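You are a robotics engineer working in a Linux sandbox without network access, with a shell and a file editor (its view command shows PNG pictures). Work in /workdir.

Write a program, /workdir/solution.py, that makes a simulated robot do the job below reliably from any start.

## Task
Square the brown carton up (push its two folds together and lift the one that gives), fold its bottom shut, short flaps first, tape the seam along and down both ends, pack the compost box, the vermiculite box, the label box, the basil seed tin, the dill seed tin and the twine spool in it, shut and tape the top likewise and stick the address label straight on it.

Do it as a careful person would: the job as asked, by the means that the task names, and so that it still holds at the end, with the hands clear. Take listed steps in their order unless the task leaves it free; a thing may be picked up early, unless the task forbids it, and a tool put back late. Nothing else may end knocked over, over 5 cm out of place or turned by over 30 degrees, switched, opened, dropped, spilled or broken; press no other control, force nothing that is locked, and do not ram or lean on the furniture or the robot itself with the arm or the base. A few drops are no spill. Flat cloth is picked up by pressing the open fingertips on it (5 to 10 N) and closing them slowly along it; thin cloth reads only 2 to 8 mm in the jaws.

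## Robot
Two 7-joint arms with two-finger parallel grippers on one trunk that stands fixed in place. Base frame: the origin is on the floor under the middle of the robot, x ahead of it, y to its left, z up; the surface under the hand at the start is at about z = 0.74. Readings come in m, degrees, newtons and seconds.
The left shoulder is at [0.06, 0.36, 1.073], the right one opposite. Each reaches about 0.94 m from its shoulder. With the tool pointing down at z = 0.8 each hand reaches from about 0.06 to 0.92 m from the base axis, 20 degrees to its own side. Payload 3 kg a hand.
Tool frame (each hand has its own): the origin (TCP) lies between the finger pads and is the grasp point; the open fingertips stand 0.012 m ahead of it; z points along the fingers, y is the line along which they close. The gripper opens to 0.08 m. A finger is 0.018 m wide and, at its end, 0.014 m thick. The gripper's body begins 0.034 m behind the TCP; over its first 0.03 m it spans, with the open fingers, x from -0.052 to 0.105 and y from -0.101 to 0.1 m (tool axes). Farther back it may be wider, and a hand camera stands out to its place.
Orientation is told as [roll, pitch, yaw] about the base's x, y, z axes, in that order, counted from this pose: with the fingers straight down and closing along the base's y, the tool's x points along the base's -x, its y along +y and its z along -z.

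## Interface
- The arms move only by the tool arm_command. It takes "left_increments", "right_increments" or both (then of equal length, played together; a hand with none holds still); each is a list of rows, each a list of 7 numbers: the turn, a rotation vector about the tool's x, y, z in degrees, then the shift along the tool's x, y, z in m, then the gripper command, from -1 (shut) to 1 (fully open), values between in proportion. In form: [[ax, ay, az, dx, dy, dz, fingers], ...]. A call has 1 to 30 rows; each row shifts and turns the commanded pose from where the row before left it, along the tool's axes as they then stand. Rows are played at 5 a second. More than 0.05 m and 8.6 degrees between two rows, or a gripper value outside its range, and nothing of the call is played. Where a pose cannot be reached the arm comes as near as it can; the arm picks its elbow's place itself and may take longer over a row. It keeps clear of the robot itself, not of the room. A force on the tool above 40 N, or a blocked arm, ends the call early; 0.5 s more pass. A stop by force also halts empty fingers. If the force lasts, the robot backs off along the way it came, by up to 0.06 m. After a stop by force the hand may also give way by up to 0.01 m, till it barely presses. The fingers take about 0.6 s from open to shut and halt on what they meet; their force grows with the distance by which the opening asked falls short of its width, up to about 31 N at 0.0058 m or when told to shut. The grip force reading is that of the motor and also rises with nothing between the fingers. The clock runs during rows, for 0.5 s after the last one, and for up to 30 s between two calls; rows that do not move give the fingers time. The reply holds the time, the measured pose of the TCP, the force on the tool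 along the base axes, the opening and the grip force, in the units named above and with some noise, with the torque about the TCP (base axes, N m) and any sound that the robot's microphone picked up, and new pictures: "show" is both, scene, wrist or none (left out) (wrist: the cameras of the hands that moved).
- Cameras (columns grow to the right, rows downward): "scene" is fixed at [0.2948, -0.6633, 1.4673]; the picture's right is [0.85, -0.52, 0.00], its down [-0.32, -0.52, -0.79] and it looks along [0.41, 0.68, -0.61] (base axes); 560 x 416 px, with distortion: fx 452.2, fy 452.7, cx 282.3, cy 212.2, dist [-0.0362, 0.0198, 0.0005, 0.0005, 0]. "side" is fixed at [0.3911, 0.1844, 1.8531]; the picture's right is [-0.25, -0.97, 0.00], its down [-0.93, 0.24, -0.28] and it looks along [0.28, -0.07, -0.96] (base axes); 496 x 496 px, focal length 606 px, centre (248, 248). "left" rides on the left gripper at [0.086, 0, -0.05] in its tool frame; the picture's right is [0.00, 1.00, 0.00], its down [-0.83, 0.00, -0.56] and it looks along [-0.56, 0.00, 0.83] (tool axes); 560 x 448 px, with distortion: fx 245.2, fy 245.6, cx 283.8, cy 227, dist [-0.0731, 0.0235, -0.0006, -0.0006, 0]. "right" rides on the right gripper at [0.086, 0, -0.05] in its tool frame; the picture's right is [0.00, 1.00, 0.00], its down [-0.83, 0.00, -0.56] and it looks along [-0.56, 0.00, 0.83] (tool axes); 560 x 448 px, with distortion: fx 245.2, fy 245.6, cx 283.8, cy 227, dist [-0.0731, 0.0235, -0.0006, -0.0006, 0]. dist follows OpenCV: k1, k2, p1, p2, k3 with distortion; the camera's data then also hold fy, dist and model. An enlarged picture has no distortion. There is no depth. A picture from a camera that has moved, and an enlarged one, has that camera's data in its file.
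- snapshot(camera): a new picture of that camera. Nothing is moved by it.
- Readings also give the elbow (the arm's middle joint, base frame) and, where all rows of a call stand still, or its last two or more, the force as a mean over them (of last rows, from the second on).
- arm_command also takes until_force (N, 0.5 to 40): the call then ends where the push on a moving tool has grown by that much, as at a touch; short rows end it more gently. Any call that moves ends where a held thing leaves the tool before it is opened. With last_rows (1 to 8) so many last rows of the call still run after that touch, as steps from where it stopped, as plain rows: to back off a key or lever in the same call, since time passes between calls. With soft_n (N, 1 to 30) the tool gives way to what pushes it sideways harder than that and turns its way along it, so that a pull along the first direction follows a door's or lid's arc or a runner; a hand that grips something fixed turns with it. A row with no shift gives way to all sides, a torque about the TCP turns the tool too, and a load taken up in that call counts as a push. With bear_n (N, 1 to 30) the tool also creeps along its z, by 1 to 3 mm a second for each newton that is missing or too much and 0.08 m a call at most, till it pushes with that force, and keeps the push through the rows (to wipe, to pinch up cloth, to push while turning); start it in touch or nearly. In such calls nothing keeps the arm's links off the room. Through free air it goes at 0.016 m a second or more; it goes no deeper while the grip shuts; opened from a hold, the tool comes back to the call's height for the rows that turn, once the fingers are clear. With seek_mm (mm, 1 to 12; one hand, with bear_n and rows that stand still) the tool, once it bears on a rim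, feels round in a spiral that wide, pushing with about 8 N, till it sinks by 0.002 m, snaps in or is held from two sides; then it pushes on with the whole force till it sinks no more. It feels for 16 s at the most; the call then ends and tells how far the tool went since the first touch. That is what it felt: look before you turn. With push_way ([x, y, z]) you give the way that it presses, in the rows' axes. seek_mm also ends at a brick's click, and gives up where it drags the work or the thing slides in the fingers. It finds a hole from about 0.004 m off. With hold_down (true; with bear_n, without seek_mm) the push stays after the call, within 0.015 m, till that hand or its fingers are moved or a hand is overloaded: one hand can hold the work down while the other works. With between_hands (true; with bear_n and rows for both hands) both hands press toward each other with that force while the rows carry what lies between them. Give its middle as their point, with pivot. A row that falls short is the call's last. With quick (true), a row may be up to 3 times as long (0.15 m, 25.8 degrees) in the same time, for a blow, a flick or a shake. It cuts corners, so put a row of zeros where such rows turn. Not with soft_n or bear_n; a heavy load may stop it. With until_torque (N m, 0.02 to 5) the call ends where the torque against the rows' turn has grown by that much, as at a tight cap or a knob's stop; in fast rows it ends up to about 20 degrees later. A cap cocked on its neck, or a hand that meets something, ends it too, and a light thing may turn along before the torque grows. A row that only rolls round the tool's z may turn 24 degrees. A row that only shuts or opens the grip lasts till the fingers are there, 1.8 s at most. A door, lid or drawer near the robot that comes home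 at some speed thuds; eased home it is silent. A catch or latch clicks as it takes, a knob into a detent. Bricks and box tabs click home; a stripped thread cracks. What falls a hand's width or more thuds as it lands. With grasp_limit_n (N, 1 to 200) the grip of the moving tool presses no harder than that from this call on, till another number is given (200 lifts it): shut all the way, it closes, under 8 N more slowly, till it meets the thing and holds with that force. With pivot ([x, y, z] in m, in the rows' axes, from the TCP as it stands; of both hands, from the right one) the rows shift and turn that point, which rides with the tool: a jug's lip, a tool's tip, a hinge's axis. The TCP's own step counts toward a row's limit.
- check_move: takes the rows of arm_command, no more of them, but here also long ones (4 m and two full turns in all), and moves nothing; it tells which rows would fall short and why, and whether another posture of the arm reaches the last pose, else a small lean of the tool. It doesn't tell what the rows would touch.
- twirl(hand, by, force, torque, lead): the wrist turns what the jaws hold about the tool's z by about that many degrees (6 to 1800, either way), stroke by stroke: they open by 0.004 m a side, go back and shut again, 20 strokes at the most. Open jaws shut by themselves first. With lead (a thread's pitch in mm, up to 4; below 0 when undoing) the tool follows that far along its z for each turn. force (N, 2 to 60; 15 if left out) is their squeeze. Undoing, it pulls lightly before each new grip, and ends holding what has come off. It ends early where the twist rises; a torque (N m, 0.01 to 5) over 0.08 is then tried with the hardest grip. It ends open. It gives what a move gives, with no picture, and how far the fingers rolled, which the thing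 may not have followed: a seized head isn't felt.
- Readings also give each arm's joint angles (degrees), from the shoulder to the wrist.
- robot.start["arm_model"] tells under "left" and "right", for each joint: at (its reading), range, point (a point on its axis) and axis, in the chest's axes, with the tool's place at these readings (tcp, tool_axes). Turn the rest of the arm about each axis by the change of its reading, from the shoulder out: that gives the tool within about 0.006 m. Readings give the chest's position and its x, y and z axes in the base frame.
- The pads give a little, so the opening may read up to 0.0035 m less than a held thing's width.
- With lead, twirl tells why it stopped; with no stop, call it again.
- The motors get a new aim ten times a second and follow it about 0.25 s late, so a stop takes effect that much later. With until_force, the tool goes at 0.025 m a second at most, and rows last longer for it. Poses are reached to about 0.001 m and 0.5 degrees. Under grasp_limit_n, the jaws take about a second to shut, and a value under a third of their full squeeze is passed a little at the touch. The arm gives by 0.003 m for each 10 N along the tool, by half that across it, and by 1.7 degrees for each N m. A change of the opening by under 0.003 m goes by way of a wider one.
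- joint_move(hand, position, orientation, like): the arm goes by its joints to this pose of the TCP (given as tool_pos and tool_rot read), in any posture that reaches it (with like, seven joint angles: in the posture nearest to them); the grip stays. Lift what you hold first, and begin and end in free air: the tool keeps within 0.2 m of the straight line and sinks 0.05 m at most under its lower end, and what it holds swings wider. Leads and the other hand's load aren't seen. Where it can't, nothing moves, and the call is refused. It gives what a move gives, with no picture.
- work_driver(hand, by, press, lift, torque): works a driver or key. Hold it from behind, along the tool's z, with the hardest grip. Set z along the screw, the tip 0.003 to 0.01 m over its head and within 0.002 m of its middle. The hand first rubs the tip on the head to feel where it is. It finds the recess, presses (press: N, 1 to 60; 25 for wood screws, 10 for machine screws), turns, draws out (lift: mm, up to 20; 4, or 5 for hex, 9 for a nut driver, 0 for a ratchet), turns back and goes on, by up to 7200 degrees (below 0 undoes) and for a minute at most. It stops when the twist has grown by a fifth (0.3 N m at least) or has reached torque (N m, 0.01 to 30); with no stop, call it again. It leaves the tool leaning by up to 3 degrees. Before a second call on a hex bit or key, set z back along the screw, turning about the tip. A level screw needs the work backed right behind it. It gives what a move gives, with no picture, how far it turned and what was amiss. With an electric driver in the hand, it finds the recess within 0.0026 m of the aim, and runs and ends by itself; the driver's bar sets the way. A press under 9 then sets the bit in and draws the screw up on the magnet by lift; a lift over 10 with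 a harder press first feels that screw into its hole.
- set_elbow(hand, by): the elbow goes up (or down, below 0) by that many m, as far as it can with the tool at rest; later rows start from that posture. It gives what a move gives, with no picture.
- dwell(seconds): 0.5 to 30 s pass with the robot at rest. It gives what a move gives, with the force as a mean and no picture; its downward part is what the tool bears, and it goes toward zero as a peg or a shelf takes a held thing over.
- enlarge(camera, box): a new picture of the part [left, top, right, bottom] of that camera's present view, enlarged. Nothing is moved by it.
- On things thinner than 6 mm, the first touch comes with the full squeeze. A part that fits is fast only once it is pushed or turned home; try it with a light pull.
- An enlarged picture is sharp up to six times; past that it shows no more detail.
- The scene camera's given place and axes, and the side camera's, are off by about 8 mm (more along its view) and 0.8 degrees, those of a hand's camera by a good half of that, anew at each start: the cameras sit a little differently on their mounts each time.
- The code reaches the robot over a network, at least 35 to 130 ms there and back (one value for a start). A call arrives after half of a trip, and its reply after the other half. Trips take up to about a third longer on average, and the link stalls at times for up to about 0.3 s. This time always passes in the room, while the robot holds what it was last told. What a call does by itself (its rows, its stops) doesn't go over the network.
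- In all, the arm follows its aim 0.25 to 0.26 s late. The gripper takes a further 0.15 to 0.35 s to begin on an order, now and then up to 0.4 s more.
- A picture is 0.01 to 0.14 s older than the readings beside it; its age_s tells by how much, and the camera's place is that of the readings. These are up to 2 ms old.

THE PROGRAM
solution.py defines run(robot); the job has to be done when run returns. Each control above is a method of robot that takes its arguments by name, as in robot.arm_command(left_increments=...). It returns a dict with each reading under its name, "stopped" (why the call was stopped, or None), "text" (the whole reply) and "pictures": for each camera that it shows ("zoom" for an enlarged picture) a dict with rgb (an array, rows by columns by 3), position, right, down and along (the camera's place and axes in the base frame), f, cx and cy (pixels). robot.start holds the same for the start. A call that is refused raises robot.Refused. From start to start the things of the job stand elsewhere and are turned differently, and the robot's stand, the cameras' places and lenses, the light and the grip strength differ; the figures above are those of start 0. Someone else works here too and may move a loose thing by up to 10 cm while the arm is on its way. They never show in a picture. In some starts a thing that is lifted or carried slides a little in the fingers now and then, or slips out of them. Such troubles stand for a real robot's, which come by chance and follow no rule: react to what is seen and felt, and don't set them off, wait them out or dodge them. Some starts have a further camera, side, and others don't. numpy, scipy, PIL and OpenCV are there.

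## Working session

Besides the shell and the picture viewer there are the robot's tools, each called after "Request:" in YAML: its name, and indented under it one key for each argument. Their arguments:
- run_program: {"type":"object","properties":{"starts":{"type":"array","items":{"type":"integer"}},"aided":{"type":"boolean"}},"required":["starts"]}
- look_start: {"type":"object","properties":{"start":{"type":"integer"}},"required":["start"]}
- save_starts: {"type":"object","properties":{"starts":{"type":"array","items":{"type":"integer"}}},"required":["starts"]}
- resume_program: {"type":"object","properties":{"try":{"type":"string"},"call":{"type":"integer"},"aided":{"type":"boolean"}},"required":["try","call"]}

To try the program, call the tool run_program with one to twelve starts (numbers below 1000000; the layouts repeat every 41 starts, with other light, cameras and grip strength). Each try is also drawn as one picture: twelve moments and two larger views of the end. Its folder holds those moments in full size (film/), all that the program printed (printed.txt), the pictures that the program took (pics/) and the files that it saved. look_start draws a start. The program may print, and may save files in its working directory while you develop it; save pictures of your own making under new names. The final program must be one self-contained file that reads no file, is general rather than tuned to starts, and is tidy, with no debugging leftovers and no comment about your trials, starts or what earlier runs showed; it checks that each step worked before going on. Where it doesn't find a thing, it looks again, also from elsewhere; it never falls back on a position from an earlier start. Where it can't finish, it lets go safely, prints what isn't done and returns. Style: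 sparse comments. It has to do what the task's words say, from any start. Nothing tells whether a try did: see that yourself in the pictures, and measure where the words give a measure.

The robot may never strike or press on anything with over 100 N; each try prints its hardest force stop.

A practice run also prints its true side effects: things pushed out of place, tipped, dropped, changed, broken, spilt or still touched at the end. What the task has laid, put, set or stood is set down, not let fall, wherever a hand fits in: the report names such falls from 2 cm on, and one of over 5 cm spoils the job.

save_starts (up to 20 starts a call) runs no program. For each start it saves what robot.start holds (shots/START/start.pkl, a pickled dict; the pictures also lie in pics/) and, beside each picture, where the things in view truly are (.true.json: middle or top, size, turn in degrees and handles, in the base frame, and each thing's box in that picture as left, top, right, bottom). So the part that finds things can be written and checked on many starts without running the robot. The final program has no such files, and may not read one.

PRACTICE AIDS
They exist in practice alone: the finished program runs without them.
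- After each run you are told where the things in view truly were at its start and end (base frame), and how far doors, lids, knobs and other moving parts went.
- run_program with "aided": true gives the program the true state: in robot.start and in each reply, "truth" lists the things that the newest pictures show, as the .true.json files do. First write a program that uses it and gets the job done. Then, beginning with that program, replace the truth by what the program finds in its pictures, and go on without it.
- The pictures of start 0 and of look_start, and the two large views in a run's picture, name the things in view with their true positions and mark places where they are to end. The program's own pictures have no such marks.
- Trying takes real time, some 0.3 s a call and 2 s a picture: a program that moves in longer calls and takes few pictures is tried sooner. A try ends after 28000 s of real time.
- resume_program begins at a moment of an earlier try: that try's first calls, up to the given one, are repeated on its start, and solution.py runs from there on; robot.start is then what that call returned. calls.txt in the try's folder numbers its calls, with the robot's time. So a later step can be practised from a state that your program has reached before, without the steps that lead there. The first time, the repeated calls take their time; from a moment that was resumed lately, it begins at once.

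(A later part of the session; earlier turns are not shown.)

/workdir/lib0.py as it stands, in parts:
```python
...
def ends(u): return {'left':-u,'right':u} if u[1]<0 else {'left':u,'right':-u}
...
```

Request:
run_program:
  starts: [260,261,262]

```text
start 260: the program ran to its end; ended at 1013 s after 517 calls; force stops 2, the hardest at 55 N; side effects: none; picture: runs/067_start260/film.png
truly, at the start (base frame, m): brown carton middle [0.556, 0.08, 0.742], turned -85.0 degrees; compost box middle [0.604, 0.266, 0.76], turned 31.0 degrees; brown carton inside top [0.512, 0.076, 0.818], turned -85.0 degrees; vermiculite box middle [0.878, 0.396, 0.758], turned -128.0 degrees; label box middle [0.791, 0.195, 0.75], turned -82.0 degrees; basil seed tin middle [0.483, 0.262, 0.752], turned 78.0 degrees; dill seed tin middle [0.651, 0.424, 0.752], turned -164.0 degrees; twine spool middle [0.748, 0.353, 0.76], turned 38.0 degrees; address label middle [0.777, -0.37, 0.815], turned -76.0 degrees; brown carton back wall middle [0.57, -0.069, 0.751], turned to 178.0 degrees (shut 90.0, open 0.0); brown carton back top flap middle [0.659, -0.06, 0.751], turned to 0.0 degrees (shut 90.0, open 0.0); brown carton back bottom flap middle [0.482, -0.077, 0.751], turned to 0.0 degrees (shut 90.0, open 0.0); brown carton left bottom flap middle [0.469, 0.102, 0.748], turned to 0.0 degrees (shut 90.0, open 0.0); brown carton left wall middle [0.553, 0.11, 0.748], turned to 2.0 degrees (shut 90.0, open 0.0); brown carton front top flap middle [0.644, 0.089, 0.742], turned to 0.0 degrees (shut 90.0, open 0.0); brown carton front bottom flap middle [0.468, 0.072, 0.742], turned to 0.0 degrees (shut 90.0, open 0.0)
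truly, at the end (base frame, m): brown carton middle [0.522, 0.023, 0.792], turned -54.0 degrees; compost box middle [0.419, 0.001, 0.767], turned -54.0 degrees; brown carton inside top [0.46, -0.022, 0.748], turned -54.0 degrees; vermiculite box middle [0.472, -0.075, 0.765], turned -53.0 degrees; label box middle [0.474, 0.01, 0.756], turned -53.0 degrees; basil seed tin middle [0.417, 0.0, 0.8], turned -98.0 degrees; dill seed tin middle [0.452, -0.05, 0.797], turned -157.0 degrees; twine spool middle [0.515, -0.054, 0.774], turned 44.0 degrees; address label middle [0.489, -0.004, 0.845], turned 36.0 degrees; red tape gun middle [0.585, -0.425, 0.769], turned -75.0 degrees; teaspoon middle [0.64, -0.75, 0.857], turned -15.0 degrees; label feeder middle [0.802, -0.364, 0.777], turned -76.0 degrees; bowl of vermiculite middle [0.78, -0.75, 0.875], turned -90.0 degrees
truly, parts that move: brown carton back wall turns from 90 (shut) to 0 (open) degrees: 178 at the start, 46.6 to 178 on the way, 90.6 at the end; brown carton back top flap turns from 90 (shut) to 0 (open) degrees: 0 at the start, -134.7 to 90 on the way, 89.8 at the end; brown carton back bottom flap turns from 90 (shut) to 0 (open) degrees: 0 at the start, -69.9 to 90.3 on the way, 90 at the end; brown carton left bottom flap turns from 90 (shut) to 0 (open) degrees: 0 at the start, 0 to 145.9 on the way, 89.7 at the end; brown carton left wall turns from 90 (shut) to 0 (open) degrees: 2 at the start, 2 to 91.5 on the way, 89.4 at the end; brown carton front top flap turns from 90 (shut) to 0 (open) degrees: 0 at the start, -130.4 to 90 on the way, 90 at the end; brown carton front bottom flap turns from 90 (shut) to 0 (open) degrees: 0 at the start, -69.4 to 90.3 on the way, 90 at the end; brown carton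 left top flap turns from 90 (shut) to 0 (open) degrees: 0 at the start, 0 to 93.8 on the way, 89.7 at the end
Trouble: the tape gun slipped out of the fingers.
Trouble: stopped in row 3 (left hand): the force on the tool passed its limit at 41 N (the readings are from after the stop).
The carton is packed, taped and labelled.

start 261: the program ran to its end; ended at 978 s after 479 calls; force stops 0; side effects: none; picture: runs/067_start261/film.png
truly, at the start (base frame, m): brown carton middle [0.652, 0.058, 0.742], turned -103.0 degrees; compost box middle [0.453, 0.404, 0.76], turned -8.0 degrees; brown carton inside top [0.609, 0.068, 0.818], turned -103.0 degrees; vermiculite box middle [0.629, 0.416, 0.758], turned -54.0 degrees; label box middle [0.721, 0.307, 0.75], turned -115.0 degrees; basil seed tin middle [0.595, 0.293, 0.752], turned -19.0 degrees; dill seed tin middle [0.408, 0.287, 0.752], turned -19.0 degrees; twine spool middle [0.832, 0.445, 0.76], turned 56.0 degrees; address label middle [0.768, -0.253, 0.815], turned -73.0 degrees; brown carton back top flap middle [0.704, -0.108, 0.751], turned to 0.0 degrees (shut 90.0, open 0.0); brown carton back wall middle [0.618, -0.088, 0.751], turned to 178.0 degrees (shut 90.0, open 0.0); label feeder middle [0.793, -0.245, 0.777], turned -73.0 degrees; brown carton back bottom flap middle [0.531, -0.067, 0.751], turned to 0.0 degrees (shut 90.0, open 0.0); leaflet middle [0.893, 0.069, 0.873], turned -90.0 degrees; brown carton front top flap middle [0.739, 0.038, 0.742], turned to 0.0 degrees (shut 90.0, open 0.0); brown carton right bottom flap middle [0.528, -0.098, 0.744], turned to -0.0 degrees (shut 90.0, open 0.0)
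truly, at the end (base frame, m): brown carton middle [0.507, 0.02, 0.792], turned -53.0 degrees; brown carton inside top [0.446, -0.026, 0.748], turned -53.0 degrees; vermiculite box middle [0.459, -0.079, 0.765], turned -53.0 degrees; label box middle [0.462, 0.003, 0.757], turned 129.0 degrees; basil seed tin middle [0.409, -0.006, 0.8], turned 167.0 degrees; twine spool middle [0.517, -0.077, 0.768], turned 39.0 degrees; address label middle [0.478, -0.007, 0.845], turned 37.0 degrees; red tape gun middle [0.537, -0.341, 0.769], turned -71.0 degrees; teaspoon middle [0.59, -0.7, 0.857], turned -15.0 degrees; bowl of vermiculite middle [0.73, -0.7, 0.875], turned -90.0 degrees; plant mister trigger middle [0.927, -0.655, 1.03], turned to -0.0 degrees (shut 0.0, open 20.0); plant mister middle [0.9, -0.67, 0.962], turned -150.0 degrees; label feeder middle [0.793, -0.245, 0.777], turned -73.0 degrees
truly, parts that move: brown carton back top flap turns from 90 (shut) to 0 (open) degrees: 0 at the start, -134.7 to 90 on the way, 89.7 at the end; brown carton back wall turns from 90 (shut) to 0 (open) degrees: 178 at the start, 47.5 to 178 on the way, 90.3 at the end; brown carton back bottom flap turns from 90 (shut) to 0 (open) degrees: 0 at the start, -68.8 to 90.3 on the way, 90 at the end; brown carton front top flap turns from 90 (shut) to 0 (open) degrees: 0 at the start, -131.6 to 90 on the way, 90 at the end; brown carton right bottom flap turns from 90 (shut) to 0 (open) degrees: -0 at the start, -0 to 140.6 on the way, 89.7 at the end; brown carton left bottom flap turns from 90 (shut) to 0 (open) degrees: 0 at the start, 0 to 142.8 on the way, 89.7 at the end; brown carton front bottom flap turns from 90 (shut) to 0 (open) degrees: 0 at the start, -68.3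 to 90.3 on the way, 90 at the end; brown carton right wall turns from 90 (shut) to 0 (open) degrees: 2 at the start, 2 to 132.5 on the way, 89.7 at the end
The carton is packed, taped and labelled.

start 262: the program ran to its end; ended at 918 s after 462 calls; force stops 0; side effects: none; picture: runs/067_start262/film.png
truly, at the start (base frame, m): brown carton middle [0.588, 0.011, 0.742], turned -93.0 degrees; compost box middle [0.478, 0.19, 0.76], turned 153.0 degrees; brown carton inside top [0.544, 0.013, 0.818], turned -93.0 degrees; vermiculite box middle [0.704, 0.411, 0.758], turned -134.0 degrees; label box middle [0.688, 0.248, 0.75], turned -115.0 degrees; basil seed tin middle [0.601, 0.438, 0.752], turned 134.0 degrees; dill seed tin middle [0.586, 0.199, 0.752], turned -132.0 degrees; twine spool middle [0.596, 0.361, 0.76], turned 9.0 degrees; address label middle [0.785, -0.392, 0.815], turned -66.0 degrees; brown carton back bottom flap middle [0.492, -0.135, 0.751], turned to 0.0 degrees (shut 90.0, open 0.0); brown carton right bottom flap middle [0.494, -0.165, 0.744], turned to -0.0 degrees (shut 90.0, open 0.0); brown carton back wall middle [0.581, -0.139, 0.751], turned to 178.0 degrees (shut 90.0, open 0.0); brown carton front bottom flap middle [0.499, 0.015, 0.742], turned to 0.0 degrees (shut 90.0, open 0.0); brown carton left bottom flap middle [0.505, 0.045, 0.748], turned to 0.0 degrees (shut 90.0, open 0.0); brown carton right wall middle [0.579, -0.169, 0.744], turned to 2.0 degrees (shut 90.0, open 0.0); brown carton left wall middle [0.59, 0.041, 0.748], turned to 2.0 degrees (shut 90.0, open 0.0)
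truly, at the end (base frame, m): brown carton middle [0.516, 0.024, 0.792], turned -53.0 degrees; compost box middle [0.415, 0.001, 0.767], turned 127.0 degrees; brown carton inside top [0.455, -0.022, 0.748], turned -53.0 degrees; label box middle [0.469, 0.012, 0.756], turned 125.0 degrees; basil seed tin middle [0.418, 0.002, 0.8], turned -47.0 degrees; dill seed tin middle [0.451, -0.046, 0.797], turned -106.0 degrees; twine spool middle [0.507, -0.048, 0.767], turned 9.0 degrees; address label middle [0.485, -0.008, 0.845], turned 37.0 degrees; red tape gun middle [0.495, -0.463, 0.769], turned -104.0 degrees; label feeder middle [0.809, -0.381, 0.777], turned -66.0 degrees; teaspoon middle [0.59, -0.8, 0.857], turned -15.0 degrees; bowl of vermiculite middle [0.73, -0.8, 0.875], turned -90.0 degrees
truly, parts that move: brown carton back bottom flap turns from 90 (shut) to 0 (open) degrees: 0 at the start, -68.9 to 90.3 on the way, 90 at the end; brown carton right bottom flap turns from 90 (shut) to 0 (open) degrees: -0 at the start, -0 to 144 on the way, 89.7 at the end; brown carton back wall turns from 90 (shut) to 0 (open) degrees: 178 at the start, 47.7 to 178 on the way, 90.6 at the end; brown carton front bottom flap turns from 90 (shut) to 0 (open) degrees: 0 at the start, -69.5 to 90.3 on the way, 90 at the end; brown carton left bottom flap turns from 90 (shut) to 0 (open) degrees: 0 at the start, 0 to 147.9 on the way, 89.7 at the end; brown carton right wall turns from 90 (shut) to 0 (open) degrees: 2 at the start, 2 to 132.3 on the way, 89.4 at the end; brown carton left wall turns from 90 (shut) to 0 (open) degrees: 2 at the start, 2 to 91.5 on the way, 89.4 at the end; brown carton right top flap turns from 90 (shut) to 0 (open) degrees: -0 at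 the start, -0 to 98.8 on the way, 89.7 at the end
The carton is packed, taped and labelled.
```

```bash
cd /workdir; cmp solution.py runs/067_start262/solution.py && echo same; python3 - <<'EOF'
from PIL import Image
rs=['066_start279','066_start245','066_start258','067_start260','067_start261','067_start262']
W=Image.new('RGB',(1650,1200))
for k,r in enumerate(rs):
    im=Image.open(f'runs/{r}/film.png').convert('RGB')
    W.paste(im.crop((50,600,590,1000)),(825*(k%2),400*(k//2))); W.paste(im.crop((800,600,1085,1000)),(825*(k%2)+540,400*(k//2)))
W.save('tmp/ends.png')
EOF
grep -n "open(\|truth\|pickle" solution.py | head
```

```text
same
```

View /workdir/tmp/ends.png

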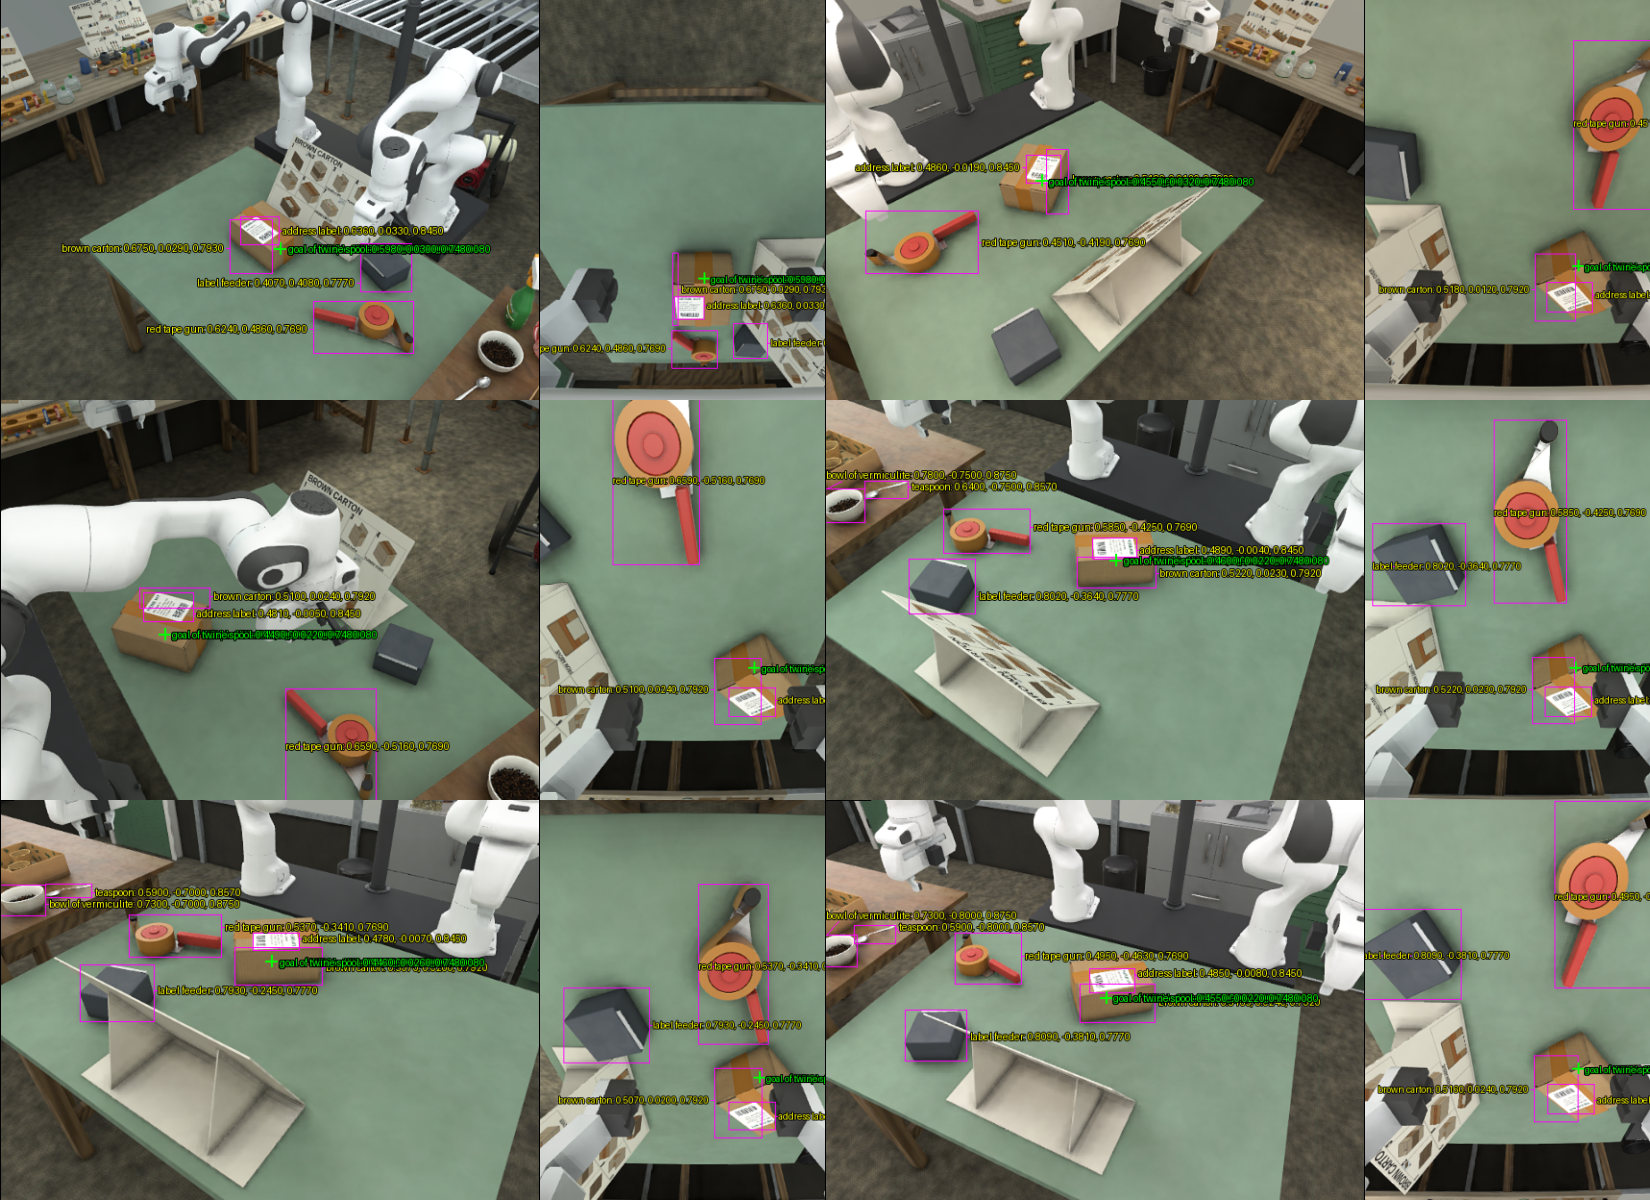

